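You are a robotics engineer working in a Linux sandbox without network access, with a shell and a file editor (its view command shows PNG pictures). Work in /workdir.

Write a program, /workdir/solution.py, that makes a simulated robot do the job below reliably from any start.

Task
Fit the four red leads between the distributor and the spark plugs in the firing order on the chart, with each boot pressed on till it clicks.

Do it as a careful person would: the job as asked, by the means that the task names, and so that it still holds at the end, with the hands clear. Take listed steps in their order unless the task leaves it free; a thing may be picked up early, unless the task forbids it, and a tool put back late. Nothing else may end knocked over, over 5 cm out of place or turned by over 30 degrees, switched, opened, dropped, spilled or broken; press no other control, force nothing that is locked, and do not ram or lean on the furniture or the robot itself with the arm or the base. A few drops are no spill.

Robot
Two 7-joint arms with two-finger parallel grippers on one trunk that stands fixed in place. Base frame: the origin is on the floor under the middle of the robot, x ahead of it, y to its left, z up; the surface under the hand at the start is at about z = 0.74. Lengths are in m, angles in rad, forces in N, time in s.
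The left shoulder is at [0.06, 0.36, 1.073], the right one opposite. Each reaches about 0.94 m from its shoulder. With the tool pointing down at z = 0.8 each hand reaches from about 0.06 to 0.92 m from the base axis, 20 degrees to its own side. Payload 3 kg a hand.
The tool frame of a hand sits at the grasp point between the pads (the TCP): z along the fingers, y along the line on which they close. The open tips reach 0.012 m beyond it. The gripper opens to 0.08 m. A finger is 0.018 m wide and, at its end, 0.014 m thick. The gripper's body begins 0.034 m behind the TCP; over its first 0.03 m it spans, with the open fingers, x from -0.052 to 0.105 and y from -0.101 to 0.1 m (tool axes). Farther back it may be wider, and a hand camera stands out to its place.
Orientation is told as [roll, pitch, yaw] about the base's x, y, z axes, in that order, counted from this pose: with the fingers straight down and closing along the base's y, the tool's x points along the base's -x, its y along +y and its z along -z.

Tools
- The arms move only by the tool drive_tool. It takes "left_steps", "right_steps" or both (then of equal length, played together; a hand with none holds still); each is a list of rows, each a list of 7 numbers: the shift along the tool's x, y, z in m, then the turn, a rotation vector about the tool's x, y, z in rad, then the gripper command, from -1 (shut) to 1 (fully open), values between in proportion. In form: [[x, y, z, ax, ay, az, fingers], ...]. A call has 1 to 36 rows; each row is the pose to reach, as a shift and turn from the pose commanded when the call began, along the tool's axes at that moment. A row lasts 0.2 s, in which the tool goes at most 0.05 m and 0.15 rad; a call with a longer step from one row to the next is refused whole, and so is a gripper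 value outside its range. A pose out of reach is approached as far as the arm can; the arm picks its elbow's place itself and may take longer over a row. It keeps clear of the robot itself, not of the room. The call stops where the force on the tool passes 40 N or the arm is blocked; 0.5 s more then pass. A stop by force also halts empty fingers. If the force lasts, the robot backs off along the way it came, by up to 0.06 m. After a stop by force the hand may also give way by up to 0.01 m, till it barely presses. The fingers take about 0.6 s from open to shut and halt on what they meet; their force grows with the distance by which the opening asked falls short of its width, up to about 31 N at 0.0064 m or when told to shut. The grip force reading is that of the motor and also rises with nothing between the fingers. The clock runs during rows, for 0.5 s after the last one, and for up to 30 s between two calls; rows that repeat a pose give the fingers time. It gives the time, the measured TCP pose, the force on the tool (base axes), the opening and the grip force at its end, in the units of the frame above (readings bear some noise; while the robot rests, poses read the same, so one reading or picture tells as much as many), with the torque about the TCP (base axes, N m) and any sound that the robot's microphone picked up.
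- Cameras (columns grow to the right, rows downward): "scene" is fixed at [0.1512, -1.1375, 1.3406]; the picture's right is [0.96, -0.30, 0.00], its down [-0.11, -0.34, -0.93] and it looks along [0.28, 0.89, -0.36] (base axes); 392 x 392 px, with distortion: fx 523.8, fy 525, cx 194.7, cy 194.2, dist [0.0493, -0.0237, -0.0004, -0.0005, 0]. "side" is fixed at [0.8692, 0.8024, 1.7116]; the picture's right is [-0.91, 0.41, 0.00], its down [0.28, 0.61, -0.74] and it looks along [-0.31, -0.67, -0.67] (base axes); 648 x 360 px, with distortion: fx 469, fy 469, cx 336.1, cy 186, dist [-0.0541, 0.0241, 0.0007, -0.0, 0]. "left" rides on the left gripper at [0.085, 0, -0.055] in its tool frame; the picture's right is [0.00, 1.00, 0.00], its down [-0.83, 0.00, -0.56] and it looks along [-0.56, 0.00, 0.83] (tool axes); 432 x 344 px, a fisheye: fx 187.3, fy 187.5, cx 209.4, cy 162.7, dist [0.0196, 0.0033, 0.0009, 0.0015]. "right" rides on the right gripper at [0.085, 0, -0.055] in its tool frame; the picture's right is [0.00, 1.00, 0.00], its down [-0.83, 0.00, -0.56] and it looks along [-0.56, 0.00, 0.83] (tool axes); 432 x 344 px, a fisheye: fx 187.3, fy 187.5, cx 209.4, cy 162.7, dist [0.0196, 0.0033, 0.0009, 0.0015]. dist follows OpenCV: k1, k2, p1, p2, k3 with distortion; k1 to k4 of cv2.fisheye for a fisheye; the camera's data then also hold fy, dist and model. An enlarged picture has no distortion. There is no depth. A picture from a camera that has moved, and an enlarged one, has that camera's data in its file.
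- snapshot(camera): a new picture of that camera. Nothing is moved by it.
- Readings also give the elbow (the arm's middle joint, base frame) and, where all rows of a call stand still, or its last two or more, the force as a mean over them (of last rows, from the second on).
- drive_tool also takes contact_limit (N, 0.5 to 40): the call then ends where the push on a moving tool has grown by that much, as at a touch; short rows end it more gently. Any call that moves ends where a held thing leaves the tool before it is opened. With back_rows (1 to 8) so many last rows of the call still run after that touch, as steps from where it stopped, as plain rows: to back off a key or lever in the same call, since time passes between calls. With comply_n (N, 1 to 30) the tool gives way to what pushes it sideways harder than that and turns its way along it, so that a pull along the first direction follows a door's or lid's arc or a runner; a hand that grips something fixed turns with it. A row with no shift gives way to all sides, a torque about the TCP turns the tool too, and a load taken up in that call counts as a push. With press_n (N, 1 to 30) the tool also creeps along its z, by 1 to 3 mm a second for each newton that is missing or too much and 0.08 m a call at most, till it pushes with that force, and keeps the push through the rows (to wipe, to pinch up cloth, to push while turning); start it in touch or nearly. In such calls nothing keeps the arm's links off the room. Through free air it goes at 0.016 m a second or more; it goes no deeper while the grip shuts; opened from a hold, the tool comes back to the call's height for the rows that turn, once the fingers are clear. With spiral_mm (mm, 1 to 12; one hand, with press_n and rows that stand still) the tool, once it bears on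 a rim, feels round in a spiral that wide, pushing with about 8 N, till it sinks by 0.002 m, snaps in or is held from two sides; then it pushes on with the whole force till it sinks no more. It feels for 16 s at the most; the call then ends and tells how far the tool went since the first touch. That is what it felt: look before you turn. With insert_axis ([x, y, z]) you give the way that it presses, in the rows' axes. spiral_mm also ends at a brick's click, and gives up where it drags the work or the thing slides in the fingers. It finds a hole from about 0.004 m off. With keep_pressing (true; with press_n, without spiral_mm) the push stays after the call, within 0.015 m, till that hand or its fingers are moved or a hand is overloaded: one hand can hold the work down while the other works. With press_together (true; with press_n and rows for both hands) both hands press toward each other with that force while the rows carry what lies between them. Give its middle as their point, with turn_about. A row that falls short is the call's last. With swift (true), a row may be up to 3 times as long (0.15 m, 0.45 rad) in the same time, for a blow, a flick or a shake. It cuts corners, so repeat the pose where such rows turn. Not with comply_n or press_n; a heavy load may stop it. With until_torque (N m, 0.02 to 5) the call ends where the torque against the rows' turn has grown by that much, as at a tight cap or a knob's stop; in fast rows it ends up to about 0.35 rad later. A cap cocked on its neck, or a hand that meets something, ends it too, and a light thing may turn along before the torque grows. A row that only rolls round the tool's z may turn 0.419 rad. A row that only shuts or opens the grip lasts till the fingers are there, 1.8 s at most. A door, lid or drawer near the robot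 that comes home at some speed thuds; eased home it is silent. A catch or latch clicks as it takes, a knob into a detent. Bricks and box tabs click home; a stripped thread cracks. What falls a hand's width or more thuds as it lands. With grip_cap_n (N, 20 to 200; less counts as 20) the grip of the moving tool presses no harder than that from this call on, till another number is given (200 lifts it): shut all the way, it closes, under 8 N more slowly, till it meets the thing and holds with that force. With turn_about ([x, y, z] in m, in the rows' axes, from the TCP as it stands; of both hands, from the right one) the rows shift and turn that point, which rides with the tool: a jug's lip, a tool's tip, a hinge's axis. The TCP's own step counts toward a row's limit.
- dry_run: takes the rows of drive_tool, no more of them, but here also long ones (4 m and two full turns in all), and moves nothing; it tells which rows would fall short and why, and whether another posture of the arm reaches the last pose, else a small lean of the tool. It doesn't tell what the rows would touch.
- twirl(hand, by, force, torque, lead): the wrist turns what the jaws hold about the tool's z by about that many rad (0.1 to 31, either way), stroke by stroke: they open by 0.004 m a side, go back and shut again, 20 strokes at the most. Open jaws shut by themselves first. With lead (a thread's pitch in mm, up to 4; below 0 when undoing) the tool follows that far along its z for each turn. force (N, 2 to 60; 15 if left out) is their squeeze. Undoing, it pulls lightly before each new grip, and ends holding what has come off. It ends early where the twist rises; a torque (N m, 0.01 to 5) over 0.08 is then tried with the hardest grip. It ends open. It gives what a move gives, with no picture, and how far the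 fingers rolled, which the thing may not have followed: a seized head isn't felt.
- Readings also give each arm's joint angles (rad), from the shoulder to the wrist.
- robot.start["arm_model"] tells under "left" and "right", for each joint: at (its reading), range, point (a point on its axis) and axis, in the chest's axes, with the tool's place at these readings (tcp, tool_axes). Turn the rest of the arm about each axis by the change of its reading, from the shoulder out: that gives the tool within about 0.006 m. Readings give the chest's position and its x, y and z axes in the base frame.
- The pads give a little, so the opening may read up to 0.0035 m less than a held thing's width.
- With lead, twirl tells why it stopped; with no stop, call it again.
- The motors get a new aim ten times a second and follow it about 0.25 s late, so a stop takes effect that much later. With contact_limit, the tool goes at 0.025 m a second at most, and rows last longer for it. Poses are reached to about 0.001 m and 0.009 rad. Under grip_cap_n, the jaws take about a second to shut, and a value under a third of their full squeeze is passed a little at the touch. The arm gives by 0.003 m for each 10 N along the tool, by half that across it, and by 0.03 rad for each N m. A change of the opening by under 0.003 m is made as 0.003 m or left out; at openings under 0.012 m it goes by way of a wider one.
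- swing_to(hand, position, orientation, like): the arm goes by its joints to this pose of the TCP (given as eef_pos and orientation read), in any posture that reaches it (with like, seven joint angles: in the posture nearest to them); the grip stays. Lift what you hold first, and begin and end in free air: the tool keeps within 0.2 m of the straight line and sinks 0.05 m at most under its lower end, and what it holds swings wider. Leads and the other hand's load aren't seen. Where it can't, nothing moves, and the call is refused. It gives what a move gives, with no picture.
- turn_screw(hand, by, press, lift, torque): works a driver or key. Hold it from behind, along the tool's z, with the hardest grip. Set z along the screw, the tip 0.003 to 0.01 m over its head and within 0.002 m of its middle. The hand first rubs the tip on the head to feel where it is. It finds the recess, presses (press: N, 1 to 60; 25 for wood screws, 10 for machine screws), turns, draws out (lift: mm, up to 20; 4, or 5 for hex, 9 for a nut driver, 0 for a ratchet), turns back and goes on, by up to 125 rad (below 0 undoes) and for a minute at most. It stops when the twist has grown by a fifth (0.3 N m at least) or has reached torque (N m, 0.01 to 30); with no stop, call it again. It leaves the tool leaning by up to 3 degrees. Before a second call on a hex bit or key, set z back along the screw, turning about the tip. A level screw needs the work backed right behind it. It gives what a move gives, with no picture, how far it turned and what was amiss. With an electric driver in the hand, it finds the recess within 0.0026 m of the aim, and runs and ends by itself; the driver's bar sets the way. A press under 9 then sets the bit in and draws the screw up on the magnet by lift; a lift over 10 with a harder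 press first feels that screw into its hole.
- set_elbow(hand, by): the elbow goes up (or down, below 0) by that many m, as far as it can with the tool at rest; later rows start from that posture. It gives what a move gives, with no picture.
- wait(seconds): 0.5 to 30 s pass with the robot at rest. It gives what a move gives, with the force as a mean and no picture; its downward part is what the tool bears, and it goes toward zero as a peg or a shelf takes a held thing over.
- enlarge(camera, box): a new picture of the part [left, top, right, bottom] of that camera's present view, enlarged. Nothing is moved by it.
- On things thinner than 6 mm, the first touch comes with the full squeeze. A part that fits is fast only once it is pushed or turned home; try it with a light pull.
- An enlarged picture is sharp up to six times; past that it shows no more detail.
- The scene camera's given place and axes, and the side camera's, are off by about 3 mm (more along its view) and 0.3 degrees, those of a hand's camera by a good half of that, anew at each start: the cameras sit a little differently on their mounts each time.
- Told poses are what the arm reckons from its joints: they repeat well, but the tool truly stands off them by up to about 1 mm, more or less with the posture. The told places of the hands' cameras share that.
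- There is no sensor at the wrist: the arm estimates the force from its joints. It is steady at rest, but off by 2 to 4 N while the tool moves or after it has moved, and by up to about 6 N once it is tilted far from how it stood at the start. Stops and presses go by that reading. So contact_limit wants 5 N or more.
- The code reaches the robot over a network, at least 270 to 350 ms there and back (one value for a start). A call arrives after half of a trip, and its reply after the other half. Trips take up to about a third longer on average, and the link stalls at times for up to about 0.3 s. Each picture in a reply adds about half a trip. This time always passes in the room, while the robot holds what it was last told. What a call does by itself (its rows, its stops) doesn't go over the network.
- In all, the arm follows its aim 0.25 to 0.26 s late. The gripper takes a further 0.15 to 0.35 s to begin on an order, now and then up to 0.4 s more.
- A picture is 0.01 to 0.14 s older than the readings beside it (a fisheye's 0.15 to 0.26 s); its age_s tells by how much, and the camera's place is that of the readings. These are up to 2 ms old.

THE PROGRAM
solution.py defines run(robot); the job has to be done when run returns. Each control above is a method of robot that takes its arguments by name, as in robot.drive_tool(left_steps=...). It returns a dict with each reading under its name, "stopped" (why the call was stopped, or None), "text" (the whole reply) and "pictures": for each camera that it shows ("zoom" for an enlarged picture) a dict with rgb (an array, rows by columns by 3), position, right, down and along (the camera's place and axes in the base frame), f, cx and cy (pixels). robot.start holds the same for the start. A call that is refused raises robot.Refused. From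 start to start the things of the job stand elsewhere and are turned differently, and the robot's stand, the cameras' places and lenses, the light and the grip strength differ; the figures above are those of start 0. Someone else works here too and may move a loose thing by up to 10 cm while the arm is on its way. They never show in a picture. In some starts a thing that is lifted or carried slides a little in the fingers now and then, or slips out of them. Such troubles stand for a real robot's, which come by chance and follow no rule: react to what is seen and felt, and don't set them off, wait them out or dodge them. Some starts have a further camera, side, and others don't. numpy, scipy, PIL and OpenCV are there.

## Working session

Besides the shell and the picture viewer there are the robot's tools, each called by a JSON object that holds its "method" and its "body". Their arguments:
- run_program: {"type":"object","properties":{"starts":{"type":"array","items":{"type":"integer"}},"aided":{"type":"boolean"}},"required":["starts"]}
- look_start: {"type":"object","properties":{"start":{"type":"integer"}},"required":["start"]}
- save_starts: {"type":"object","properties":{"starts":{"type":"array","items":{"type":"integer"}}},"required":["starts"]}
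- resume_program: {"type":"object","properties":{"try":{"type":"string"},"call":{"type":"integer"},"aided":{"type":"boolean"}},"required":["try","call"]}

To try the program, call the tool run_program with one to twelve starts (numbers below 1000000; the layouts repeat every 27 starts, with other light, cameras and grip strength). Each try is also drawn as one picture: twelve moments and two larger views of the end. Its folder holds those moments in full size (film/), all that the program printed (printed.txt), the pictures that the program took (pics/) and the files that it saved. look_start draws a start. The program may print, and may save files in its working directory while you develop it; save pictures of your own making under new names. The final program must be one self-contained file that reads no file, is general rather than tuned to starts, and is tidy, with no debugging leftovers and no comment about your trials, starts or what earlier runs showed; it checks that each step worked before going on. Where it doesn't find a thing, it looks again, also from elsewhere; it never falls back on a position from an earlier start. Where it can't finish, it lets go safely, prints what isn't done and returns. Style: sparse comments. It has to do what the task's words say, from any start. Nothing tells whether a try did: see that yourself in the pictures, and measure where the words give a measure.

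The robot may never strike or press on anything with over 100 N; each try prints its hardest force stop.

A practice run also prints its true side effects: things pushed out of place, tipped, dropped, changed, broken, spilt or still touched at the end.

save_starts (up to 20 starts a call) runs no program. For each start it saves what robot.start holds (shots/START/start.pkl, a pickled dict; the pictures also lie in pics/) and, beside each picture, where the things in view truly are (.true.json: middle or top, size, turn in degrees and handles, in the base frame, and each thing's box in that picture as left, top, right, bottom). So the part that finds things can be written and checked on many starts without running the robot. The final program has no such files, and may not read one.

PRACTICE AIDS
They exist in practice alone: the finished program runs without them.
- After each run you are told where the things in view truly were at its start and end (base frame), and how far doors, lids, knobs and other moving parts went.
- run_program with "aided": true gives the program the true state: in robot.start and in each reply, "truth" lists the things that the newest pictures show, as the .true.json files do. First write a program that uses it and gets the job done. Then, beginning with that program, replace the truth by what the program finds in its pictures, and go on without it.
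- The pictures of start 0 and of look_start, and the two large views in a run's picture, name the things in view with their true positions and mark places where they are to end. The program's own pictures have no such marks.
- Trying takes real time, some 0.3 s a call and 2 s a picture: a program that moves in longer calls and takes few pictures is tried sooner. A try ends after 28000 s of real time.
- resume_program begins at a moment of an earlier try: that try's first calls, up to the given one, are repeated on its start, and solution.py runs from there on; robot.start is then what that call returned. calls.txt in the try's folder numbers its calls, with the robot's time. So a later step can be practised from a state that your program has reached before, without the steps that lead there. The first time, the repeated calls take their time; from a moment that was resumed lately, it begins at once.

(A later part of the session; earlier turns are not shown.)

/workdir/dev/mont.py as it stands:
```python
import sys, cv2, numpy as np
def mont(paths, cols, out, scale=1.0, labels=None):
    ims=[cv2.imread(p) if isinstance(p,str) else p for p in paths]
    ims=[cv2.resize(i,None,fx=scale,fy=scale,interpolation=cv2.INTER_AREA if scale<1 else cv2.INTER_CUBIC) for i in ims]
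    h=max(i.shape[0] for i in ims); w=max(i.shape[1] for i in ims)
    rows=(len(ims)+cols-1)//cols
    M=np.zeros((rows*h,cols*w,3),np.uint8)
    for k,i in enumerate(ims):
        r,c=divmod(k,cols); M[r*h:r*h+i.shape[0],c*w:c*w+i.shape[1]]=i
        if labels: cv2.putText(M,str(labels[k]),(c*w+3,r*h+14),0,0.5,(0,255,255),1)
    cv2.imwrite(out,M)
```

```bash
cd /workdir && cat src/c_leads.py src/d_site.py
```

```text
def sphere(count):
    k = np.arange(count) + 0.5
    z, around = 1 - 2 * k / count, k * np.pi * (3 - np.sqrt(5))
    return np.stack([np.sqrt(1 - z * z) * np.cos(around), np.sqrt(1 - z * z) * np.sin(around), z], -1)


def seen_mean(values, unseen):
    return np.where(np.isfinite(values), values, unseen).mean(-1)


def boot_likeness(views, necks, axes):
    """From 0 to 1: how far a black boot with a red tail shows at each pose."""
    necks, axes = necks[:, None], axes[:, None]
    body = necks + axes * np.linspace(0.014, 0.042, 5)[:, None]
    tail = necks - axes * np.array([0.004, 0.009, 0.014])[:, None]
    total = weight = 0
    for view in views:
        sight = unit(necks - view.position)
        side, ahead = unit(np.cross(axes, sight)), unit(across(axes, sight))
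        inner = np.hstack([body, body + 0.005 * side, body - 0.005 * side, necks + 0.005 * axes])
        beyond = necks + BOOT_LENGTH * axes + ahead * (0.005 + 0.009 * np.abs(axes @ sight.mT))
        outer = np.hstack([body + 0.014 * side, body - 0.014 * side, beyond, beyond, beyond])
        black = view.sample(view.black, inner)
        red = view.sample(view.red, tail)
        red = red * (1 - np.nan_to_num(np.minimum(*(view.sample(view.red, tail + shift * side)
                                                    for shift in (-0.008, 0.008)))))
        rise = view.sample(view.light, outer) - seen_mean(view.sample(view.light, inner), 4)[:, None]
        seen = np.isfinite(black).mean(1) * np.isfinite(red).mean(1)
        total = total + seen * (seen_mean(black, 0.7) ** 2 * seen_mean(red, 0.7)
                                * (0.4 + 0.6 * seen_mean(ramp(rise, 0.1, 0.45), 0.5)))
        weight = weight + seen
    return total / np.maximum(weight, 2)


def optimise(score, spread, rounds, count=300):
    """Cross-entropy search from zero; score takes rows of parameters and the round's number."""
    random = np.random.default_rng(0)
    mean, cover = np.zeros(len(spread)), np.eye(len(spread))
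    for number in range(rounds):
        rows = random.multivariate_normal(mean, cover, count)
        best = rows[np.argsort(-score(rows * spread, number))[:count // 8]]
        cover = 0.4 * cover + 0.6 * (best - mean).T @ (best - mean) / len(best)
        mean = best.mean(0)
    return mean * spread


def varied(boot, changes):
    """Necks and axes of the boot, shifted by three parameters and leant by three."""
    axes = unit(boot.axis + across(changes[..., 3:6], boot.axis))
    return boot.middle + changes[..., :3] - axes * BOOT_LENGTH / 2, axes


def neck_spots(view):
    """Pixels where a red cable runs into something black."""
    size = max(3, int(view.focal[0] / 50) | 1)
    red = cv2.blur(view.red, (size, size))
    black = cv2.erode(view.black, np.ones((size - 1, size - 1), np.uint8))
    meeting = cv2.blur(red * cv2.dilate(black, np.ones((3 * size, 3 * size), np.uint8)), (size, size))
    meeting *= cv2.blur(view.black, (2 * size + 1, 2 * size + 1))
    peaks = (meeting == maximum_filter(meeting, 2 * size + 1)) & (meeting > 0.02) & (view.hidden == 0)
    return np.argwhere(peaks)[np.argsort(-meeting[peaks])[:60], ::-1]


def find_boots(views, inside):
    """Boots that several views agree on, best first, among the places that inside() admits."""
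    seeds = []
    for view in views:
        others = [other for other in views if norm(other.position - view.position) > 0.03]
        for pixel in neck_spots(view):
            points = view.position + np.outer(np.arange(0.08, 0.8, 0.003), view.ray(pixel))
            points = points[inside(points)]
            if len(points):
                near = np.array([other.sample(other.off_red, points) / other.scale(points) for other in others])
                near = seen_mean(np.exp(-(near.T / 0.005) ** 2), 0.5)
                peaks = (near == maximum_filter(near, 3)) & (near > 0.55)
                seeds += list(points[peaks])
    seeds = np.reshape(seeds, (-1, 3))
    seeds = seeds[np.unique(np.round(seeds / 0.005), axis=0, return_index=True)[1]]
    if not len(seeds):
        return []
    axes = sphere(150)
    middles = seeds[:, None] + 0.025 * axes
    rough = (mean_over(views, "black", middles) + mean_over(views, "black", middles + 0.014 * axes)
             + mean_over(views, "red", seeds[:, None] - 0.01 * axes))
    seed, axis = np.unravel_index(np.argsort(-rough, axis=None)[:6000], rough.shape)
    necks, axes = seeds[seed], axes[axis]
    scores = boot_likeness(views, necks, axes)
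    found = []
    for _ in range(24):
        best = scores.argmax()
        if scores[best] < 0.2:
            break
        boot = Boot(necks[best], axes[best])
        scores[norm(necks + 0.024 * axes - boot.middle) < 0.012] = 0
        change = optimise(lambda rows, _: boot_likeness(views, *varied(boot, rows)),
                          [0.003] * 3 + [0.15] * 3, 7, 160)
        boot = Boot(*varied(boot, change))
        found.append((boot_likeness(views, boot.neck[None], boot.axis[None])[0], boot))
    boots = []
    for score, boot in sorted(found, key=lambda pair: -pair[0]):
        if score > 0.4 and all(norm(boot.middle - other.middle) > 0.016 for _, other in boots):
            boots.append((score, boot))
    return boots


def outline_points(eye, neck, axis, swell):
    """Points on a boot's outline as seen from eye, with their outward directions."""
    along = np.array([0.003, 0.006, 0.009, *np.linspace(0.014, 0.0455, 12)])
    radius = np.where(along < 0.012, 0.0043 + 0.29 * along, BOOT_RADIUS + swell)[:, None]
    centres, mouth = neck + np.outer(along, axis), neck + BOOT_LENGTH * axis
    side = unit(np.cross(axis, mouth - eye))
    near = unit(across(eye - mouth, axis))
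    sight = unit(mouth - eye)
    tip = -sight @ axis
    arc = np.linspace(-0.9, 0.9, 9)[:, None]
    rim = mouth + 0.0084 * (np.sin(arc) * side - np.sign(tip) * np.cos(arc) * near)
    ahead = unit(across(axis, sight))
    arc_out = unit(np.cos(arc) * ahead + abs(tip) * np.sin(arc) * side)
    arc = np.linspace(-0.6, 0.6, 5)[:, None]
    joint = neck + 0.0039 * (np.sin(arc) * side + np.cos(arc) * near)
    back = -unit(across(axis, unit(neck - eye)))
    points = np.vstack([centres + radius * side, centres - radius * side, rim, joint])
    outward = np.vstack([np.tile(side, (len(along), 1)), np.tile(-side, (len(along), 1)),
                         arc_out, np.tile(back, (len(joint), 1))])
    return points, outward, np.arange(len(points)) >= len(points) - len(joint)


def fit_boot(views, boot, spread, reaches=(0.004, 0.002, 0.001, 0.0007)):
    """The boot's pose drawn onto its edges in the pictures, and the share of edges found."""
    spread = np.array([*spread, 0.0002])
    change = np.zeros(7)

    def outlines(change):
        neck, axis = varied(boot, change)
        return [outline_points(view.position, neck, axis, change[6]) for view in views]

    for reach in reaches:
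        edges = []
        for view, (points, outward, joint) in zip(views, outlines(change)):
            pixel = 1 / view.scale(boot.middle)
            span = max(reach, 2 * pixel)
            offsets = np.linspace(-span, span, 41)
            probes = points[:, None] + outward[:, None] * offsets[:, None]
            inner, outer = (probes + shift * pixel * outward[:, None] for shift in (-1, 1))
            dark, bright = view.sample(view.grey, inner), view.sample(view.grey, outer)
            rise = (bright - dark) / (dark.min(1, keepdims=True) + 30)
            redder = view.smooth[0] - view.smooth[1]
            rise[joint] = (view.sample(redder, outer[joint]) - view.sample(redder, inner[joint])) / 40
            seen = np.isfinite(rise).all(1)
            rise = np.nan_to_num(rise)
            best = (np.sqrt(np.maximum(rise, 0)) * np.exp(-0.7 * (offsets / span) ** 2)).argmax(1)
            peak = np.maximum(rise - 0.5 * rise[np.arange(len(rise)), best][:, None], 0)
            peak *= np.abs(offsets - offsets[best][:, None]) < 2 * pixel + span / 20
            found = (peak @ offsets) / (peak.sum(1) + 1e-9)
            trust = ramp(rise[np.arange(len(rise)), best], 0.05, 0.2) * seen
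            edges.append((points + outward * found[:, None], outward, trust / max(pixel, 0.0002), seen))

        def misses(scaled):
            rows = [np.sum((points - found) * outward, 1) * weight for (points, _, _), (found, outward, weight, _)
                    in zip(outlines(scaled * spread), edges)]
            return np.concatenate(rows)

        def residuals(scaled):
            miss = misses(scaled)
            return np.append(np.sign(miss) * np.sqrt(np.log1p((miss / 0.7) ** 2)), scaled)

        change = least_squares(residuals, change / spread, diff_step=1e-4, max_nfev=25).x * spread
    weights = np.concatenate([edge[2] for edge in edges])
    hits = (np.abs(misses(change / spread)) < 1.5) & (weights > 0)
    return Boot(*varied(boot, change)), hits.sum() / max(sum(edge[3].sum() for edge in edges), 12)


def trace_cable(views, boot):
    """The cable's course from this boot on, a point for each centimetre, and how red it is there."""
    bends = sphere(700)
    bends = np.vstack([Z, bends[bends[:, 2] > 0.87]])
    bend_cost = 2.5 * np.arccos(bends[:, 2]) ** 2

    def redness(points):
        near = [np.exp(-(view.sample(view.off_red, points) / view.scale(points) / 0.003) ** 2)
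                * (0.7 + 0.3 * view.sample(view.red, points)) for view in views]
        count = np.isfinite(near).sum(0)
        return (np.nansum(near, 0) + 0.15) / (count + 0.5)

    paths, ways, scores = boot.neck[None, None], -boot.axis[None], np.zeros(1)
    for _ in range(round(CABLE_LENGTH / 0.01)):
        first = unit(np.cross(ways, [0.31, 0.17, 0.93]))
        steps = bends @ np.stack([first, np.cross(ways, first), ways], 1)
        ends = paths[:, -1:] + 0.01 * steps
        totals = (scores[:, None] + redness(ends) - bend_cost).ravel()
        order = np.argsort(-totals)[:2000]
        cells = np.round(ends.reshape(-1, 3)[order] / 0.003)
        order = order[np.sort(np.unique(cells, axis=0, return_index=True)[1])][:120]
        paths = np.hstack([paths[order // len(bends)], ends.reshape(-1, 1, 3)[order]])
        ways, scores = steps.reshape(-1, 3)[order], totals[order]
    return paths[0], redness(paths[0])


def balls(points, radius):
    points = np.reshape(points, (-1, 3))
    return np.column_stack([points, np.full(len(points), radius)])


def boot_balls(boot):
    return np.vstack([balls(boot.at(np.linspace(0.018, 0.042, 5)), BOOT_RADIUS),
                      balls(boot.at(np.array([0.003, 0.009])), 0.006)])


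def hand_balls(pose, gap):
    spots = [grid(*(line([a], [b], 0.02)[:, 0] for a, b in zip(*box))).reshape(-1, 3) for box in hand_boxes(gap)]
    return balls(pose.out(np.vstack(spots)), 0.003)


def room(poses, gap, obstacles):
    """The least distance from the hand at these poses to the obstacles, up to 5 cm."""
    boxes = hand_boxes(gap)
    middle, half = boxes.mean(1), (boxes[:, 1] - boxes[:, 0]) / 2
    least = 0.05
    for pose in poses:
        local = pose.into(obstacles[:, :3])
        near = (np.abs(local - [0.03, 0, -0.17]) < [0.12, 0.14, 0.23]).all(1)
        beyond = np.abs(local[near, None] - middle) - half
        distance = norm(np.maximum(beyond, 0)) + np.minimum(beyond.max(-1), 0)
        least = (distance - obstacles[near, 3:]).min(initial=least)
    return least


def over_bench(pose, gap):
    boxes = hand_boxes(gap)
    return pose.p[2] + (boxes * pose.R[2]).min(1).sum(1).min() - BENCH


def swept(poses, step=0.02):
    steps = [poses[0]]
    for a, b in zip(poses, poses[1:]):
        count = int(np.ceil(max(norm(b.p - a.p) / step, a.turn_to(b) / 0.2, 0.1)))
        steps += [a.toward(b, k / count) for k in range(1, count + 1)]
    return steps


def arch(one, other):
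    """The expected course of a cable between two upright boots."""
    t = np.linspace(0, 1, 41)[:, None]
    for rise in np.arange(0.05, 0.3, 0.005):
        points = ((1 - t) ** 3 * one + 3 * t * (1 - t) ** 2 * (one + rise * Z)
                  + 3 * t * t * (1 - t) * (other + rise * Z) + t ** 3 * other)
        if norm(np.diff(points, axis=0)).sum() > CABLE_LENGTH:
            break
    return points


class Site:
    """What is known of the bench: the head, the chart and the leads fitted so far."""

    def __init__(self, head, chart, wiring):
        self.head, self.chart, self.wiring = head, chart, wiring
        self.tips = head.out(TIPS)
        self.seated = set()
        self.cables = {}

    def seat(self, terminal):
        return Boot(self.tips[terminal] + (BOOT_LENGTH - SEAT_DEPTH) * Z, -Z)

    def spot(self, ahead, left, z):
        return np.array([self.head.p[0] + ahead, self.head.p[1] + left, z])

    @cached_property
    def engine(self):
        hx, hy = HEAD_HALF
        xs, ys = line([-hx], [hx], 0.008)[:, 0], line([-hy], [hy], 0.008)[:, 0]
        ring = np.array([heading(a) for a in np.arange(0, 6.28, 0.2)])
        parts = [balls(grid(xs * 0.88, ys * 0.97, [HEAD_TOP - 0.002]), 0.002),
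                 balls(grid([-hx, hx], ys, [0.02, 0.03, 0.04]), 0.001),
                 balls(grid(xs, [-hy, hy], [0.02, 0.03, 0.04]), 0.001),
                 balls(grid([-0.064, 0.064], ys * 1.15, [0.004]), 0.004),
                 balls(grid(xs * 1.28, [-0.206, 0.206], [0.004]), 0.004),
                 balls(grid([-0.038, 0.038], 0.057 * np.arange(-3, 4), [0.051]), 0.007)]
        parts += [balls(ring * radius + z * Z, 0.005) for radius, z in
                  [(0.041, 0.075), (0.041, 0.088), (0.04, 0.101), (0.04, 0.116), (0.025, 0.118)]]
        parts += [balls(tip - np.outer([0.004, 0.012, 0.02], Z), 0.005) for tip in TIPS]
        parts += [balls(tip - 0.03 * Z, 0.011) for tip in TIPS]
        # The bench farther to the sides is not looked at, so it counts as occupied.
        parts.append(balls(grid(np.arange(-0.3, 0.5, 0.02), [-0.43, 0.43], np.arange(0.01, 0.28, 0.02)), 0.01))
        parts = np.vstack(parts)
        return np.column_stack([self.head.out(parts[:, :3]), parts[:, 3]])

    def hard(self, but=None):
        sheet = on_chart(grid(np.arange(-0.21, 0.211, 0.015), np.arange(0, 0.301, 0.015)))
        prop = grid([0.15, 0.19], [-0.21, 0.21], np.arange(0, 0.2, 0.02))
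        parts = [self.engine, balls(self.chart.out(sheet), 0.008), balls(self.chart.out(prop), 0.008)]
        return np.vstack(parts + [boot_balls(self.seat(t)) for t in self.seated if t != but])

    def soft(self):
        return balls(np.vstack([np.zeros((0, 3)), *self.cables.values()]), CABLE_RADIUS)

    def is_open(self, points):
        """Whether a loose boot could be at these points."""
        local = self.head.into(points)
        x, y, z = np.moveaxis(np.abs(local), -1, 0)
        solid = (((x < HEAD_HALF[0]) & (y < HEAD_HALF[1]) & (z < HEAD_TOP))
                 | ((np.hypot(x, y) < 0.05) & (z < 0.155)))
        x, y, z = np.moveaxis(self.chart.into(points), -1, 0)
        solid |= (np.abs(y) < 0.21) & (z < 0.27) & (x > z / np.tan(CHART_LEAN) - 0.005)
        for terminal in self.seated:
            solid |= norm(points - self.seat(terminal).neck) < 0.015
        return ~solid & (np.abs(local[..., :2]) < [0.35, 0.5]).all(-1) & (local[..., 2] > -0.06)


SLANT = np.radians(37)
HOLD = 0.022
PAD_MIDDLE = 0.002

Lead = namedtuple("Lead", "boot cable")
Grasp = namedtuple("Grasp", "cost arm pose gap lead along")


def tightness(distance, wanted):
    return max(0.0, 1 - distance / wanted)


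def grasp_on(point, axis, forward, slant):
    R = grip_frame(axis, forward, slant)
    return Pose(point - PAD_MIDDLE * R[:, 2], R)


def pick_options(site, arms, lead, others):
    """Ways to take this lead from above by its boot, or by the cable near it, with their cost."""
    own = cKDTree(np.vstack([lead.cable, lead.boot.at(np.linspace(0, BOOT_LENGTH, 6))]))
    loose = np.vstack([balls(np.zeros((0, 3)), 0)] + [
        part for other in others for part in (boot_balls(other.boot), balls(other.cable, CABLE_RADIUS))])
    loose = loose[own.query(loose[:, :3])[0] > 0.007]
    hard = site.hard()
    hard = hard[norm(hard[:, :2] - lead.boot.neck[:2]) < 0.4]
    places = [(along, lead.boot.at(along), lead.boot.axis) for along in (HOLD, 0.034)]
    places += [(-0.01 * k, lead.cable[k], unit(lead.cable[k - 2] - lead.cable[k + 2])) for k in (3, 5, 7, 9)
               if abs(lead.cable[k, 2] - BENCH - CABLE_RADIUS) < 0.007]
    options = []
    for along, point, axis in places:
        on_boot = along > 0
        slants = np.radians([37, 18, 0, -12, -24] if on_boot else [0, -15])
        rolls = np.radians([0, -7, 7] if on_boot else [0])
        arm = arms[0] if axis[1] > 0 else arms[1]
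        if not on_boot:
            point, axis = np.append(point[:2], BENCH + CABLE_RADIUS), unit(across(axis, Z))
        for slant, roll, skew in product(slants, rolls, np.radians([0, -13, 13, -26, 26, -38, 38])):
            gap = ((0.032 if on_boot else 0.022) + 0.018 * abs(np.sin(skew))) / np.cos(skew)
            way = turn(Z, skew) @ axis
            pose = grasp_on(point, way, turn(way, roll) @ -Z, slant)
            least = max(0.001 - over_bench(pose, gap), 0)
            for lift in {least, max(least, 0.005 * on_boot)}:
                raised = pose.shifted(lift * Z)
                firm = room([raised], gap, hard) if lift < 0.0085 else -1
                if firm < 0:
                    continue
                cost = (3 * tightness(firm, 0.012) + 4 * tightness(room([raised], gap, loose), 0.004)
                        + 2 * abs(roll) + 3 * skew ** 2 + 40 * lift + 1.5 * abs(axis[2])
                        + 1.5 * max(0.0, abs(axis[0]) - 0.5) + 0.3 * (along > HOLD)
                        + (0 if slant == SLANT and along == HOLD else 0.7 + 0.5 * abs(slant))
                        + (0 if on_boot else 1.5 - 10 * along))
                options.append(Grasp(cost, arm, raised, gap, lead, along))
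    ranked = []
    for option in sorted(options, key=lambda option: option.cost)[:12]:
        path = swept([option.pose.shifted(0.01 * Z), option.pose.shifted(0.3 * Z)], 0.025)
        if room(path, option.gap, hard) > 0.002:
            brush = tightness(room(path, option.gap, site.soft()), 0.01)
            ranked.append(option._replace(cost=option.cost + 2 * brush))
    return ranked
```

```bash
cd /workdir && cat src/e_stance.py src/l_links.py src/m_rig.py
```

```text
CARRY_Z = 1.12
READY = SEAT_DEPTH + 0.008
RELEASE_GAP = 0.027
GOOD_GRIP = Boot(PAD_MIDDLE * Z - HOLD * np.array([np.cos(SLANT), 0, np.sin(SLANT)]),
                 np.array([np.cos(SLANT), 0, np.sin(SLANT)]))

Stance = namedtuple("Stance", "cost terminal yaw")


def slant_of(held):
    return np.arctan2(held.axis[2], held.axis[0])


def is_good(held):
    """Whether a boot held like this, in tool axes, can be pressed on."""
    pad = PAD_MIDDLE * Z - held.neck
    return (abs(slant_of(held) - SLANT) < 0.17 and 0.014 < pad @ held.axis < 0.028
            and norm(across(pad, held.axis)) < 0.007)


def holding(held, boot, yaw):
    """The hand's pose that stands the boot it holds upright there, facing along yaw."""
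    R = grip_frame(-Z, heading(yaw), 0) @ grip_frame(held.axis, Z, 0).T
    return Pose(boot.mouth - R @ held.mouth, R)


def approach(held, seat, yaw):
    """Hand poses on the way to a seat: overhead, behind it, just over the tip, and home."""
    home = holding(held, seat, yaw)
    behind = home.shifted((READY + 0.035) * Z - 0.05 * heading(yaw))
    return [behind.shifted((CARRY_Z - behind.p[2]) * Z), behind, home.shifted(READY * Z), home]


def stretch(arm, pose):
    """From 0 to 1: how near the arm is to the end of its reach."""
    return ramp(norm(pose.out(-0.21 * Z) - arm.shoulder), 0.70, 0.76)


def stances(site, arm, terminal, held):
    """The directions from which this arm can serve the terminal, best first."""
    hard, soft = site.hard(but=terminal), site.soft()
    hard = hard[norm(hard[:, :2] - site.tips[terminal, :2]) < 0.42]
    options = []
    for swing in np.radians(np.arange(-130, 101, 5)):
        yaw = arm.inward - arm.side * swing
        poses = approach(held, site.seat(terminal), yaw)
        far = max(stretch(arm, pose) for pose in poses)
        if far < 1 and room(poses[2:], RELEASE_GAP, hard) > -0.001:
            path = swept(poses)
            cost = (4 * tightness(room(path, RELEASE_GAP, hard), 0.008) ** 2 + 0.5 * far
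                    + 0.5 * tightness(room(path, RELEASE_GAP, soft), 0.01) + 0.12 * swing ** 2)
            options.append(Stance(cost, terminal, yaw))
    return sorted(options)


def stance_pairs(site, ends, held):
    """Stances for both arms that leave the hands room beside each other, best first."""
    first, second = ends
    pairs = []
    for one, two in product(*(stances(site, arm, ends[arm], held[arm])[:14] for arm in ends)):
        moving = approach(held[first], site.seat(one.terminal), one.yaw)
        waiting = approach(held[second], site.seat(two.terminal), two.yaw)
        apart = min(room(moving, RELEASE_GAP, hand_balls(waiting[1], 0.018)),
                    room(moving[:1], RELEASE_GAP, hand_balls(waiting[0], 0.018)))
        pairs.append((one.cost + two.cost + 3 * tightness(apart, 0.05), {first: one, second: two}))
    return [plan for _, plan in sorted(pairs, key=lambda pair: pair[0])]


class Linkage:
    """One arm's joints, to foresee how its posture runs along a path."""

    def __init__(self, start, name, side):
        model = start["arm_model"][name]
        chest = Pose(np.array(start["chest position"]), np.array(start["chest axes"]).T)
        self.side, self.rest = side, np.array(model["at"])
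        self.low, self.high = np.array(model["range"]).T
        self.points, self.axes = chest.out(model["point"]), unit(model["axis"]) @ chest.R.T
        self.tool = Pose(chest.out(model["tcp"]), chest.R @ np.array(model["tool_axes"]).T)

    def step(self, joints, pose):
        """One least-motion step of many postures toward the pose, and the ease of each before it."""
        R, shift = np.eye(3)[None], np.zeros((len(joints), 3))
        points, axes = [], []
        for point, axis, angle in zip(self.points, self.axes, (joints - self.rest).T):
            points.append(R @ point + shift)
            R = R @ turn(axis, angle[:, None])
            axes.append(R @ axis)
            shift = points[-1] - R @ point
        points, axes, tcp = np.stack(points, 1), np.stack(axes, 1), R @ self.tool.p + shift
        miss = np.hstack([pose.p - tcp, 0.3 * Rotation.from_matrix(pose.R @ (R @ self.tool.R).mT).as_rotvec()])
        effects = np.dstack([np.cross(axes, tcp[:, None] - points), 0.3 * axes])
        square = effects.mT @ effects
        change = (effects @ np.linalg.solve(square + 2e-4 * np.eye(6), miss[..., None]))[..., 0]
        change /= np.maximum(1, np.abs(change).max(1, keepdims=True) / 0.4)
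        elbow = points[:, 3]
        ease = np.min([np.minimum(joints - self.low, self.high - joints).min(1),
                       6 * np.sqrt(np.abs(np.linalg.eigvalsh(square)[:, 0])) - 0.1,
                       5 * (self.side * elbow[:, 1] + np.maximum(elbow[:, 0] - 0.15, 0) - 0.14),
                       5 * (elbow[:, 2] - 1.0)], axis=0)
        return np.clip(joints + change, self.low, self.high), ease - 20 * norm(miss)

    def follow(self, joints, poses):
        """The least ease on the way from each posture (below 0: it can't), and where it ends."""
        joints, least = np.atleast_2d(joints), 1.0
        for pose in swept(poses, 0.04):
            joints, _ = self.step(joints, pose)
            joints, ease = self.step(joints, pose)
            least = np.minimum(least, ease)
        return least, joints

    def postures(self, pose):
        random = np.random.default_rng(0)
        joints = (self.low + self.high) / 2 + (self.high - self.low) * random.uniform(-0.45, 0.45, (120, 7))
        for _ in range(25):
            joints, ease = self.step(joints, pose)
        return joints[ease > min(0, ease.max() - 1e-6)]

    def ease(self, poses):
        return self.follow(self.postures(poses[-1]), poses[::-1])[0].max()


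def fingers_for(gap):
    return float(np.clip(gap / 0.04 - 1, -1, 1))


class Arm:
    def __init__(self, name, side):
        self.name, self.side = name, side
        self.shoulder = np.array([0.06, side * 0.36, 1.073])
        self.fingers = 1.0
        self.boot = None

    def read(self, reply):
        tilt = Rotation.from_euler("xyz", reply[f"{self.name}_orientation"]).as_matrix()
        self.pose = Pose(np.array(reply[f"{self.name}_eef_pos"]), tilt @ np.diag([-1.0, 1.0, -1.0]))
        self.gap = reply[f"{self.name}_finger_gap"]
        self.force = np.array(reply[f"{self.name}_force"])

    @property
    def inward(self):
        return -self.side * np.pi / 2


class Rig:
    """The robot's controls, in base-frame poses."""

    def __init__(self, robot):
        self.robot = robot
        self.arms = self.left, self.right = Arm("left", 1), Arm("right", -1)
        self.read(robot.start)
        pictures = robot.start["pictures"]
        self.gains = {name: white_balance(picture) for name, picture in pictures.items()}
        self.first = {name: View(picture, self.gains[name]) for name, picture in pictures.items()}
        self.first_pose = {arm.name: arm.pose for arm in self.arms}
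        self.fixed = [name for name in pictures if name not in self.first_pose]

    def read(self, reply):
        for arm in self.arms:
            arm.read(reply)
        return reply

    def other(self, arm):
        return self.left if arm is self.right else self.right

    @staticmethod
    def rows(tracks):
        steps = {}
        for arm, track in tracks.items():
            steps[f"{arm.name}_steps"] = [
                [*arm.pose.into(pose.p).tolist(),
                 *Rotation.from_matrix(arm.pose.R.T @ pose.R).as_rotvec().tolist(), arm.fingers]
                for pose in track]
        return steps

    def send(self, tracks, **options):
        return self.read(self.robot.drive_tool(**self.rows(tracks), **options))

    @staticmethod
    def tracks(paths, step, swing):
        tracks = {arm: [arm.pose] for arm in paths}
        for leg in range(max(map(len, paths.values()))):
            ends = {arm: (tracks[arm][-1], path[min(leg, len(path) - 1)]) for arm, path in paths.items()}
            count = int(np.ceil(max(max(norm(b.p - a.p) / step, a.turn_to(b) / swing, 0.1)
                                    for a, b in ends.values())))
            for arm, (a, b) in ends.items():
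                tracks[arm] += [a.toward(b, k / count) for k in range(1, count + 1)]
        return {arm: track[1:] for arm, track in tracks.items()}

    def can(self, paths):
        try:
            return "fall short" not in self.robot.dry_run(**self.rows(self.tracks(paths, 1, 1.5)))["text"]
        except self.robot.Refused:
            return False

    def move(self, paths, step=0.04, **options):
        """Straight lines through each arm's poses, in step; True if all arrived."""
        tracks = {arm: track + track[-1:] for arm, track in self.tracks(paths, step, 0.12).items()}
        for first in range(0, max(map(len, tracks.values())), 18):
            part = {arm: track[first:first + 18] for arm, track in tracks.items()}
            if self.send(part, **options)["stopped"]:
                return False
            if any(norm(arm.pose.p - track[-1].p) > 0.008 or arm.pose.turn_to(track[-1]) > 0.03
                   for arm, track in part.items()):
                return False
        return True

    def set_gap(self, arm, gap):
        arm.fingers = fingers_for(gap)
        return self.send({arm: [arm.pose] * 3})

    def wait(self, seconds):
        return self.read(self.robot.wait(seconds=seconds))

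    def lens(self, camera):
        """The camera's geometry as it stands now."""
        view = copy(self.first[camera])
        if camera in self.first_pose:
            then, now = self.first_pose[camera], getattr(self, camera).pose
            view.position = now.out(then.into(view.position))
            view.axes = view.axes @ then.R @ now.R.T
        return view

    def look(self, camera, points=None, margin=0.0):
        """A new picture, enlarged to take in the points with that margin in metres."""
        if points is not None:
            lens = self.lens(camera)
            points = np.reshape(points, (-1, 3))
            pixels = lens.project(points)
            low, high = pixels.min(0), pixels.max(0)
            half = (high - low).max() / 2 + margin * lens.scale(points.mean(0))
            half = min(half, lens.size.min() / 2 - 1)
            centre = np.clip((low + high) / 2, half, lens.size - half)
            box = np.round([*(centre - half), *(centre + half)]).astype(int).tolist()
            picture = self.robot.enlarge(camera=camera, box=box)["pictures"]["zoom"]
        else:
            picture = self.robot.snapshot(camera=camera)["pictures"][camera]
        view = View(picture, self.gains[camera])
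        for arm in self.arms:
            view.hide_hand(arm.pose, arm.gap)
        return view
```

```bash
cd /workdir && cat src/r_job.py; cat dev/hook.py dev/L.py dev/build.sh dev/n.sh
```

```text
LEAN = np.radians(45)
SHOW_Z = 1.24


class Job:
    def __init__(self, robot):
        self.rig = Rig(robot)
        self.site = None

    def go(self, paths, **options):
        if not self.rig.move(paths, **options):
            raise Trouble("an arm did not get where it was sent")

    def watch_pose(self, arm, ahead=0.0, aside=0.2):
        return Pose(self.site.spot(ahead, arm.side * aside, CLEAR_Z), aimed(arm.inward, np.radians(100)))

    def park_pose(self, arm):
        return Pose(self.site.spot(-0.03, arm.side * 0.36, CLEAR_Z + 0.05), aimed(arm.inward, np.radians(80)))

    def survey_site(self):
        rig = self.rig
        for ahead, dip in ((0.38, 70), (0.32, 85), (0.46, 75)):
            rig.move({arm: [Pose(np.array([ahead, arm.side * 0.2, CARRY_Z]), aimed(0, np.radians(dip)))]
                      for arm in rig.arms})
            wide = [rig.look(arm.name) for arm in rig.arms]
            rough = find_head(wide)
            if rough is None:
                continue
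            head = standing(*rough)
            sheets = [rig.look(arm.name, head.out([0.26, 0, 0.12]), 0.26) for arm in rig.arms]
            chart = find_chart(wide, [rough[0] + 0.25, rough[1], 0], [0.15, 0.25, 0.4])
            wiring = chart is not None and read_chart(sheets, standing(*chart))
            if not wiring:
                continue
            tips = [rig.look(arm.name, head.out(TIPS), 0.03) for arm in rig.arms]
            self.site = Site(head, standing(*chart), wiring)
            rig.move({arm: [self.watch_pose(arm, -0.09)] for arm in rig.arms})
            tips += [rig.look(arm.name, head.out(TIPS[TIPS[:, 1] * arm.side > -0.03]), 0.03) for arm in rig.arms]
            head = fit_head(tips, rough)
            if head:
                return Site(head, standing(*chart), wiring)
        raise Trouble("the engine or its chart could not be made out")

    def find_leads(self):
        """The loose boots, each with its cable."""
        rig, site = self.rig, self.site
        views = {arm: [] for arm in rig.arms}
        for ahead, aside in ((-0.11, 0.22), (-0.02, 0.15), (0.11, 0.19)):
            self.go({arm: [self.watch_pose(arm, ahead, aside)] for arm in rig.arms})
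            for arm in rig.arms:
                views[arm].append(rig.look(arm.name, site.spot(-0.01, arm.side * 0.19, BENCH), 0.21))
        record("leads", views=sum(views.values(), []), site=site) #D
        return true_leads(sum(views.values(), []), site) #D
        boots = []
        for _, boot in sorted(sum((find_boots(pair, site.is_open) for pair in views.values()), []),
                              key=lambda found: -found[0]):
            if all(norm(boot.middle - other.middle) > 0.016 for other in boots):
                boots.append(boot)
        leads = []
        for boot in boots:
            cable, red = trace_cable(sum(views.values(), []), boot)
            if red[:15].mean() > 0.5:
                leads.append(Lead(boot, cable))
        return leads

    def pick(self, leads):
        """Takes a lead off the bench; gives the arm that holds it."""
        rig, site = self.rig, self.site
        options = [option for lead in leads for option in pick_options(site, rig.arms, lead, leads)]
        if not options:
            raise Trouble("no loose lead was found that a hand can take")
        grasp = min(options, key=lambda option: option.cost)
        arm, pose, boot = grasp.arm, grasp.pose, grasp.lead.boot
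        note("pick", len(leads), arm.name, grasp.cost, grasp.along, np.degrees(slant_of(boot.into(pose))), "err", boot_error(boot)) #D
        arm.fingers = fingers_for(grasp.gap)
        self.go({arm: [pose.shifted((CLEAR_Z - pose.p[2]) * Z), pose.shifted(0.13 * Z)],
                 rig.other(arm): [self.park_pose(rig.other(arm))]})
        views = [rig.look(arm.name, boot.middle, 0.06)]
        self.go({arm: [pose.shifted(0.04 * Z)]})
        views.append(rig.look(arm.name, boot.middle, 0.05))
        record("close", views=views, boot=boot) #D
        found, share = fit_boot(views, boot, [0.003, 0.003, 0.001, 0.08, 0.08, 0.03])
        note("close", share, "err", boot_error(found)) #D
        if share < 0.3:
            raise Trouble("the lead is no longer where it was seen")
        pose = pose.shifted(across(found.middle - boot.middle, Z))
        rig.move({arm: [pose.shifted(0.03 * Z), pose]}, contact_limit=8)
        if norm(arm.pose.p - pose.p) > 0.005:
            raise Trouble("the fingers met something on the way down")
        self.shut(arm, grasp.along > 0)
        held = found.into(arm.pose)
        arm.boot = Boot(held.neck * [1, 0, 1], unit(held.axis * [1, 0, 1]))
        self.go({arm: [arm.pose.shifted((SHOW_Z - 0.08 - arm.pose.p[2]) * Z)]}, step=0.025)
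        return arm

    def shut(self, arm, on_boot=True):
        self.rig.set_gap(arm, 0)
        width = 2 * (BOOT_RADIUS if on_boot else CABLE_RADIUS)
        note("shut", arm.name, arm.gap) #D
        if not width - 0.004 < arm.gap < width + 0.002:
            raise Trouble("the fingers did not close on the lead")

    def measure_grip(self, arm, views):
        """Updates how the boot sits in the hand, from the earlier views and a new one."""
        view = self.rig.look(arm.name, arm.pose.out(arm.boot.at(0.028)), 0.032)
        views.append(view.seen_from(arm.pose))
        record("grip", views=views[-1:], boot=arm.boot, pose=arm.pose) #D
        boot, share = fit_boot(views, arm.boot, [0.004, 0.001, 0.004, 0.1, 0.02, 0.1])
        note("grip", arm.name, share, np.degrees(slant_of(boot)), "err", boot_error(boot.out_of(arm.pose), arm.pose)) #D
        if share > 0.3:
            arm.boot = boot

    def catch_poses(self, holder, yaws, middle, toward):
        """The holder's pose, where the free boot will hang, and the other hand's poses to look at it."""
        neck = np.append(middle[:2], SHOW_Z) - 0.1 * toward
        lean = turn(np.cross(Z, toward), LEAN)
        shown = holding(holder.boot, Boot(np.zeros(3), -Z), yaws[holder])
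        expected = Boot(neck + 0.187 * toward - 0.175 * Z, unit(0.28 * toward - Z))
        yaw = yaws[self.rig.other(holder)]
        aside = np.cross(Z, heading(yaw))
        eyes = [Pose(expected.middle - 0.08 * heading(yaw) + offset * aside + 0.12 * Z, aimed(yaw, np.radians(80)))
                for offset in np.array([-0.06, 0.06]) + 0.06 * (aside @ toward)]
        return Pose(neck + lean @ shown.p, lean @ shown.R), expected, eyes

    def catch(self, holder, yaws, middle, toward):
        """The holder lets the lead hang toward the other hand, which takes the free boot."""
        rig, catcher = self.rig, self.rig.other(holder)
        for share in (1, 0.8, 0.6, 0.3, 0):
            eased = {arm: arm.inward + share * (yaw - arm.inward) for arm, yaw in yaws.items()}
            shown, expected, eyes = self.catch_poses(holder, eased, middle, toward)
            forward = heading(eased[catcher])
            poses = eyes + [grasp_on(expected.at(HOLD), expected.axis, forward, SLANT)]
            if (max(stretch(catcher, pose) for pose in poses) < 0.7
                    and rig.can({holder: [shown], catcher: [self.park_pose(catcher)] + poses})):
                break
        note("share", share) #D
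        catcher.fingers = fingers_for(0.06)
        self.go({holder: [shown], catcher: [self.park_pose(catcher)]}, step=0.025)
        views = []
        for eye in eyes:
            self.go({catcher: [eye]})
            views.append(rig.look(catcher.name, expected.middle, 0.1))
        expected = expected.middle
        record("hang", views=views, expected=expected, toward=toward, extra=[rig.look(holder.name, expected, 0.1)]) #D
        found = find_boots(views, lambda points: norm(points - expected) < 0.12)
        found = [(1, true_boot(expected))] #D
        if not found:
            raise Trouble("the free end of the lead was not found")
        boot = found[0][1]
        note("hang", "off", boot.middle - expected, np.degrees(angle_between(boot.axis, -Z))) #D
        pose = grasp_on(boot.at(HOLD), boot.axis, forward, SLANT)
        self.go({catcher: [pose.shifted(-0.09 * pose.R[:, 2]), pose.shifted(-0.05 * pose.R[:, 2])]})
        views.append(rig.look(catcher.name, boot.middle, 0.045))
        record("near", views=views[-1:], boot=boot) #D
        self.go({catcher: [pose]}, step=0.02)
        self.shut(catcher)
        catcher.boot = GOOD_GRIP
        self.measure_grip(catcher, [])

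    def let_go(self, arm, gap):
        self.rig.set_gap(arm, gap)
        arm.boot = None

    def grip_both(self, holder, plan):
        """Leaves a boot well held in each hand, with the cable untwisted for the planned stances."""
        rig, site = self.rig, self.site
        if not is_good(holder.boot):
            self.catch(holder, {arm: arm.inward for arm in rig.arms}, site.spot(0, 0, 0), heading(holder.inward))
            self.let_go(holder, 0.06)
            self.go({holder: [holder.pose.shifted(-0.06 * holder.pose.R[:, 2]), self.park_pose(holder)]})
            holder = rig.other(holder)
        mine, other = (site.tips[plan[arm].terminal] for arm in (holder, rig.other(holder)))
        self.catch(holder, {arm: plan[arm].yaw for arm in rig.arms}, (mine + other) / 2, unit(across(other - mine, Z)))

    def path(self, arm, stance, tip=None):
        seat = self.site.seat(stance.terminal)
        if tip is not None:
            seat = Boot(seat.neck + tip - self.site.tips[stance.terminal], -Z)
        return approach(arm.boot, seat, stance.yaw)

    def press_on(self, arm, stance, sights):
        """From behind the terminal: sights its tip, presses the boot on till it clicks and lets go."""
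        rig, site = self.rig, self.site
        tip = site.tips[stance.terminal]
        _, behind, ready, _ = self.path(arm, stance)
        grips = []
        sights.append(rig.look(arm.name, tip, 0.025))
        self.measure_grip(arm, grips)
        self.go({arm: [ready.shifted(0.006 * Z)]}, step=0.02)
        sights.append(rig.look(arm.name, tip, 0.025)) #D
        self.measure_grip(arm, grips)
        record("tip", views=sights, tip=tip) #D
        seen = find_tip(sights[:3], tip)
        note("tip", stance.terminal, seen - tip) #D
        _, behind, ready, home = self.path(arm, stance, seen)
        self.go({arm: [ready, home.shifted((SEAT_DEPTH + 0.002) * Z)]}, step=0.005)
        reply = rig.send({arm: [arm.pose] * 3}, press_n=12, spiral_mm=4, insert_axis=(-Z @ arm.pose.R).tolist())
        note("spiral", arm.pose.p - home.p, arm.force, (reply["stopped"] or "")[29:70]) #D
        for beyond in (0.002, 0.004, 0.006):
            goal = Pose(np.append(arm.pose.p[:2], home.p[2] - beyond), arm.pose.R)
            reply = rig.send({arm: [arm.pose.toward(goal, k / 4) for k in (1, 2, 3, 4, 4)]})
            note("push", arm.pose.p - home.p, arm.force, "snap" in reply["text"], reply["stopped"]) #D
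            if "snap" in reply["text"]:
                break
        else:
            raise Trouble("the boot did not click")
        self.go({arm: [arm.pose.shifted(0.002 * Z)]})
        self.let_go(arm, RELEASE_GAP)
        site.seated.add(stance.terminal)
        self.go({arm: [arm.pose.shifted(-0.03 * arm.pose.R[:, 2]), behind]}, step=0.015)

    def fit_lead(self, pair):
        rig, site = self.rig, self.site
        ends = dict(zip(rig.arms, sorted(pair, key=lambda terminal: -site.tips[terminal, 1])))
        ends = dict(sorted(ends.items(), key=lambda end: -end[1]))
        plan = stance_pairs(site, ends, dict.fromkeys(ends, GOOD_GRIP))[0]
        note("plan", *[f"{a.name[0]}{s.terminal}@{np.degrees(s.yaw):.0f}:{s.cost:.1f}" for a, s in plan.items()]) #D
        self.grip_both(self.pick(self.find_leads()), plan)
        for plan in stance_pairs(site, ends, {arm: arm.boot for arm in ends})[:30]:
            if rig.can({arm: self.path(arm, plan[arm])[:2] for arm in ends}):
                break
        note("plan", *[f"{a.name[0]}{s.terminal}@{np.degrees(s.yaw):.0f}:{s.cost:.1f}" for a, s in plan.items()]) #D
        sights = {arm: [] for arm in ends}
        self.go({arm: self.path(arm, plan[arm])[:1] for arm in ends}, step=0.025)
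        for rise in (0.1, 0.05):
            self.go({arm: [self.path(arm, plan[arm])[1].shifted(rise * Z)] for arm in ends}, step=0.025)
            for arm in ends:
                sights[arm].append(rig.look(arm.name, site.tips[ends[arm]], 0.025))
        self.go({arm: self.path(arm, plan[arm])[1:2] for arm in ends}, step=0.025)
        for arm in ends:
            self.press_on(arm, plan[arm], sights[arm])
            self.go({arm: [self.path_top(arm), self.park_pose(arm)]})
        site.cables[pair] = arch(*(site.seat(terminal).neck for terminal in pair))

    def path_top(self, arm):
        return arm.pose.shifted((CARRY_Z - arm.pose.p[2]) * Z)

    def run(self):
        self.site = site = self.survey_site()
        for pair in sorted(site.wiring, key=lambda pair: (-TIPS[pair[0], 0], abs(TIPS[pair[1], 1]))):
            self.fit_lead(pair)
            record("fitted", views=[self.rig.look("scene", site.spot(0, 0, 0.87), 0.22)]) #D


def run(robot):
    try:
        Job(robot).run()
    except Trouble as trouble:
        print("Not done:", trouble)


import pickle as _pk, time as _tm
_LOG=[]; _ST={'truth':[], 't':0}
def _fmt(v):
    if isinstance(v,np.ndarray): return '['+' '.join(f'{x*1000:.1f}' if abs(v).max()<0.2 else f'{x:.2f}' for x in v.ravel())+']'
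    if isinstance(v,float): return f'{v:.3g}'
    return str(v)
def note(*a):
    with open('notes.txt','a') as f: f.write(f"{_ST['t']:.0f} c{_ST.get('n',0)} "+' '.join(map(_fmt,a))+'\n')
def _slim(v):
    if isinstance(v,View):
        return ('V',dict(rgb=cv2.imencode('.png',np.clip(v.rgb,0,255).astype(np.uint8))[1],hidden=np.packbits(v.hidden),**{k:getattr(v,k) for k in('size','position','axes','focal','centre','model','dist')},truth=getattr(v,'truth',None)))
    if isinstance(v,list): return [_slim(x) for x in v]
    if isinstance(v,Boot): return ('B',*v)
    if isinstance(v,Pose): return ('P',*v)
    if isinstance(v,Site): return ('S',tuple(v.head),tuple(v.chart),v.wiring,set(v.seated),dict(v.cables))
    return v
def record(tag,**kw):
    with open('log.pkl','ab') as f: _pk.dump((tag,{k:_slim(v) for k,v in kw.items()},_ST['truth']),f)
def true_boots(truth):
    ends=[np.array(l['corners'])[k] for l in truth if l['name']=='red plug lead' for k in (0,2)]
    out=[]
    for b in truth:
        if b['name']=='lead boot':
            m=np.array(b['centre']); e=min(ends,key=lambda e:abs(norm(e-m)-0.022)) if ends else m+0.022*Z
            a=unit(m-e) if abs(norm(e-m)-0.022)<0.004 else np.full(3,np.nan)
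            out.append((Boot(m-0.022*a,a),m,b['tilt']))
    return out
def true_boot(p):
    return min(true_boots(_ST['truth']),key=lambda b:norm(b[1]-p))[0]
def boot_error(boot,pose=None):
    tb=true_boots(_ST['truth'])
    if not tb: return '-'
    b,m,t=min(tb,key=lambda b:norm(b[1]-boot.middle)); e=boot.at(0.022)-m
    return _fmt(e if pose is None else e@pose.R)+f' tilt {np.degrees(np.arccos(min(1,abs(boot.axis[2])))):.0f}/{min(t,180-t)}'
def true_leads(views,site):
    T={(b['name'],tuple(b['centre'])):b for v in views for b in v.truth}
    return [Lead(b,trace_cable(views,b)[0]) for b,m,t in true_boots(list(T.values())) if np.isfinite(b.axis).all() and m[2]<0.82]
class _Proxy:
    def __init__(s,r): s.r=r; s.start=r.start; s.Refused=r.Refused
    def __getattr__(s,n):
        def call(**kw):
            r=getattr(s.r,n)(**kw); _ST['n']=_ST.get('n',0)+1
            if 't' in r: _ST['t']=r['t']
            if r.get('pictures') and 'truth' in r:
                new=r['truth']; _ST['truth']=new+[b for b in _ST['truth'] if _ST.get('tt')==_ST['t'] and all(b['centre']!=c['centre'] for c in new)]; _ST['tt']=_ST['t']
            if n in('drive_tool','swing_to') and (r['stopped'] and 'spiral_mm' not in kw or 'out of reach' in r['text'] or 'would meet' in r['text']):
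                note('!!',r['stopped'],[l for l in r['text'].split('\n') if 'reach' in l or 'meet' in l])
            return r
        return call
_look=Rig.look
def _look2(s,*a,**k):
    v=_look(s,*a,**k); v.truth=_ST['truth']; return v
Rig.look=_look2
_run=run
def run(robot): _run(_Proxy(robot))
import sys,glob,json,pickle,time,os
sys.path.insert(0,'/workdir/dev')
exec(''.join(open(f).read() for f in sorted(glob.glob('/workdir/src/*.py'))))
from mont import mont
np.set_printoptions(precision=4,suppress=True,linewidth=200)
def loadv(path):
    c=json.load(open(path[:-4]+'.json')); c['rgb']=cv2.imread(path)[:,:,::-1].copy(); v=View(c); v.path=path; return v
def startof(k): return pickle.load(open(f'/workdir/shots/{k}/start.pkl','rb'))
def truthof(k):
    t={}
    for f in glob.glob(f'/workdir/shots/{k}/pics/*.true.json'):
        j=json.load(open(f))
        for b in (j if isinstance(j,list) else j.get('things',[])): t[(b['name'],tuple(b['centre']))]=b
    return list(t.values())
def bgr(v): return np.ascontiguousarray(v.rgb[:,:,::-1].astype(np.uint8))
def dots(im,v,P,col=(0,255,255),r=1,s=1):
    for u in v.project(np.reshape(P,(-1,3))):
        if np.isfinite(u).all() and abs(u).max()<5000: cv2.circle(im,(int((u[0]+.5)*s*16-8),int((u[1]+.5)*s*16-8)),r*16,col,-1,cv2.LINE_AA,4)
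    return im
def runviews(run):
    d=glob.glob(f'/workdir/runs/{run}')[0]+'/pics/'
    P={}
    for f in sorted(glob.glob(d+'*.png')):
        if not os.path.exists(f[:-4]+'.json'): continue
        c=json.load(open(f[:-4]+'.json')); c['rgb']=cv2.imread(f)[:,:,::-1].copy(); P[os.path.basename(f)[:-4]]=c
    G={n:white_balance(P['000_'+n]) for n in ('left','right','scene','side') if '000_'+n in P}
    out={}
    for n,c in P.items():
        cam=n[4:] if n[4:]!='zoom' else c.get('camera',c.get('of'))
        out[n]=View(c,G.get(cam,(G['left']+G['right'])/2)); out[n].name=n
    return out
def selfhide(v,gap=0.08):
    A=np.array([[0,1,0],[-0.829,0,-0.559],[-0.559,0,0.829]]); R=v.axes.T@A; U,_,W=np.linalg.svd(R); R=U@W
    v.tool=Pose(v.position-R@[0.085,0,-0.055],R); v.hide_hand(v.tool,gap); return v
def tri(obs):
    A=np.zeros((3,3)); b=np.zeros(3)
    for v,uv in obs:
        d=v.ray(uv); M=np.eye(3)-np.outer(d,d); A+=M; b+=M@v.position
    return np.linalg.solve(A,b)
KS=(0,1,2,3,6,7,12,13,16,19,20,21)
def surveyviews(k):
    V=runviews(f'013_start{k}'); N=[n for n in V if n[:3]!='000']
    names=['oL','oR','cL','hL','cR','hR','aL','zL','aR','zR','bL','bR','scene']
    W={a:V[n] for a,n in zip(names,N)}
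    for a in names[:-1]: selfhide(W[a])
    return W
exec(open('/workdir/dev/hook.py').read().split('class _Proxy')[0])
def _fat(v):
    if isinstance(v,list): return [_fat(x) for x in v]
    if isinstance(v,tuple) and v and isinstance(v[0],str):
        if v[0]=='V':
            w=View.__new__(View); w.__dict__.update(v[1]); w.rgb=cv2.imdecode(w.rgb,1).astype(np.float32); w.hidden=np.unpackbits(w.hidden)[:w.rgb[...,0].size].reshape(w.rgb.shape[:2]); return w
        if v[0]=='B': return Boot(*v[1:])
        if v[0]=='P': return Pose(*v[1:])
        if v[0]=='S':
            s=Site(Pose(*v[1]),Pose(*v[2]),v[3]); s.seated=v[4]; s.cables=v[5]; return s
    return v
def logs(pat,*tags):
    for f in sorted(glob.glob(f'/workdir/runs/{pat}/log.pkl')+glob.glob(f'/workdir/runs/{pat}/*/log.pkl')):
        with open(f,'rb') as fh:
            i=0
            while True:
                try: tag,kw,truth=pickle.load(fh)
                except EOFError: break
                if tag in tags:
                    d={k:_fat(v) for k,v in kw.items()}; d.update(tag=tag,truth=truth,run=f.split('/')[3].replace('start',''),i=i); i+=1
                    yield type('E',(),d)
__all__=[n for n in globals() if not n.startswith('__')]
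#!/bin/bash
cd /workdir; cat src/*.py > solution.py
for f in "$@"; do cat dev/$f.py >> solution.py; done
python3 -m py_compile solution.py
#!/bin/bash
# n.sh run pattern
for d in /workdir/runs/$1_start*; do echo "== $(basename $d) $(tail -n 1 $d/printed.txt | cut -c1-150)"; grep -E "${2:-.}" $d/notes.txt | cut -c1-${3:-200}; done
```

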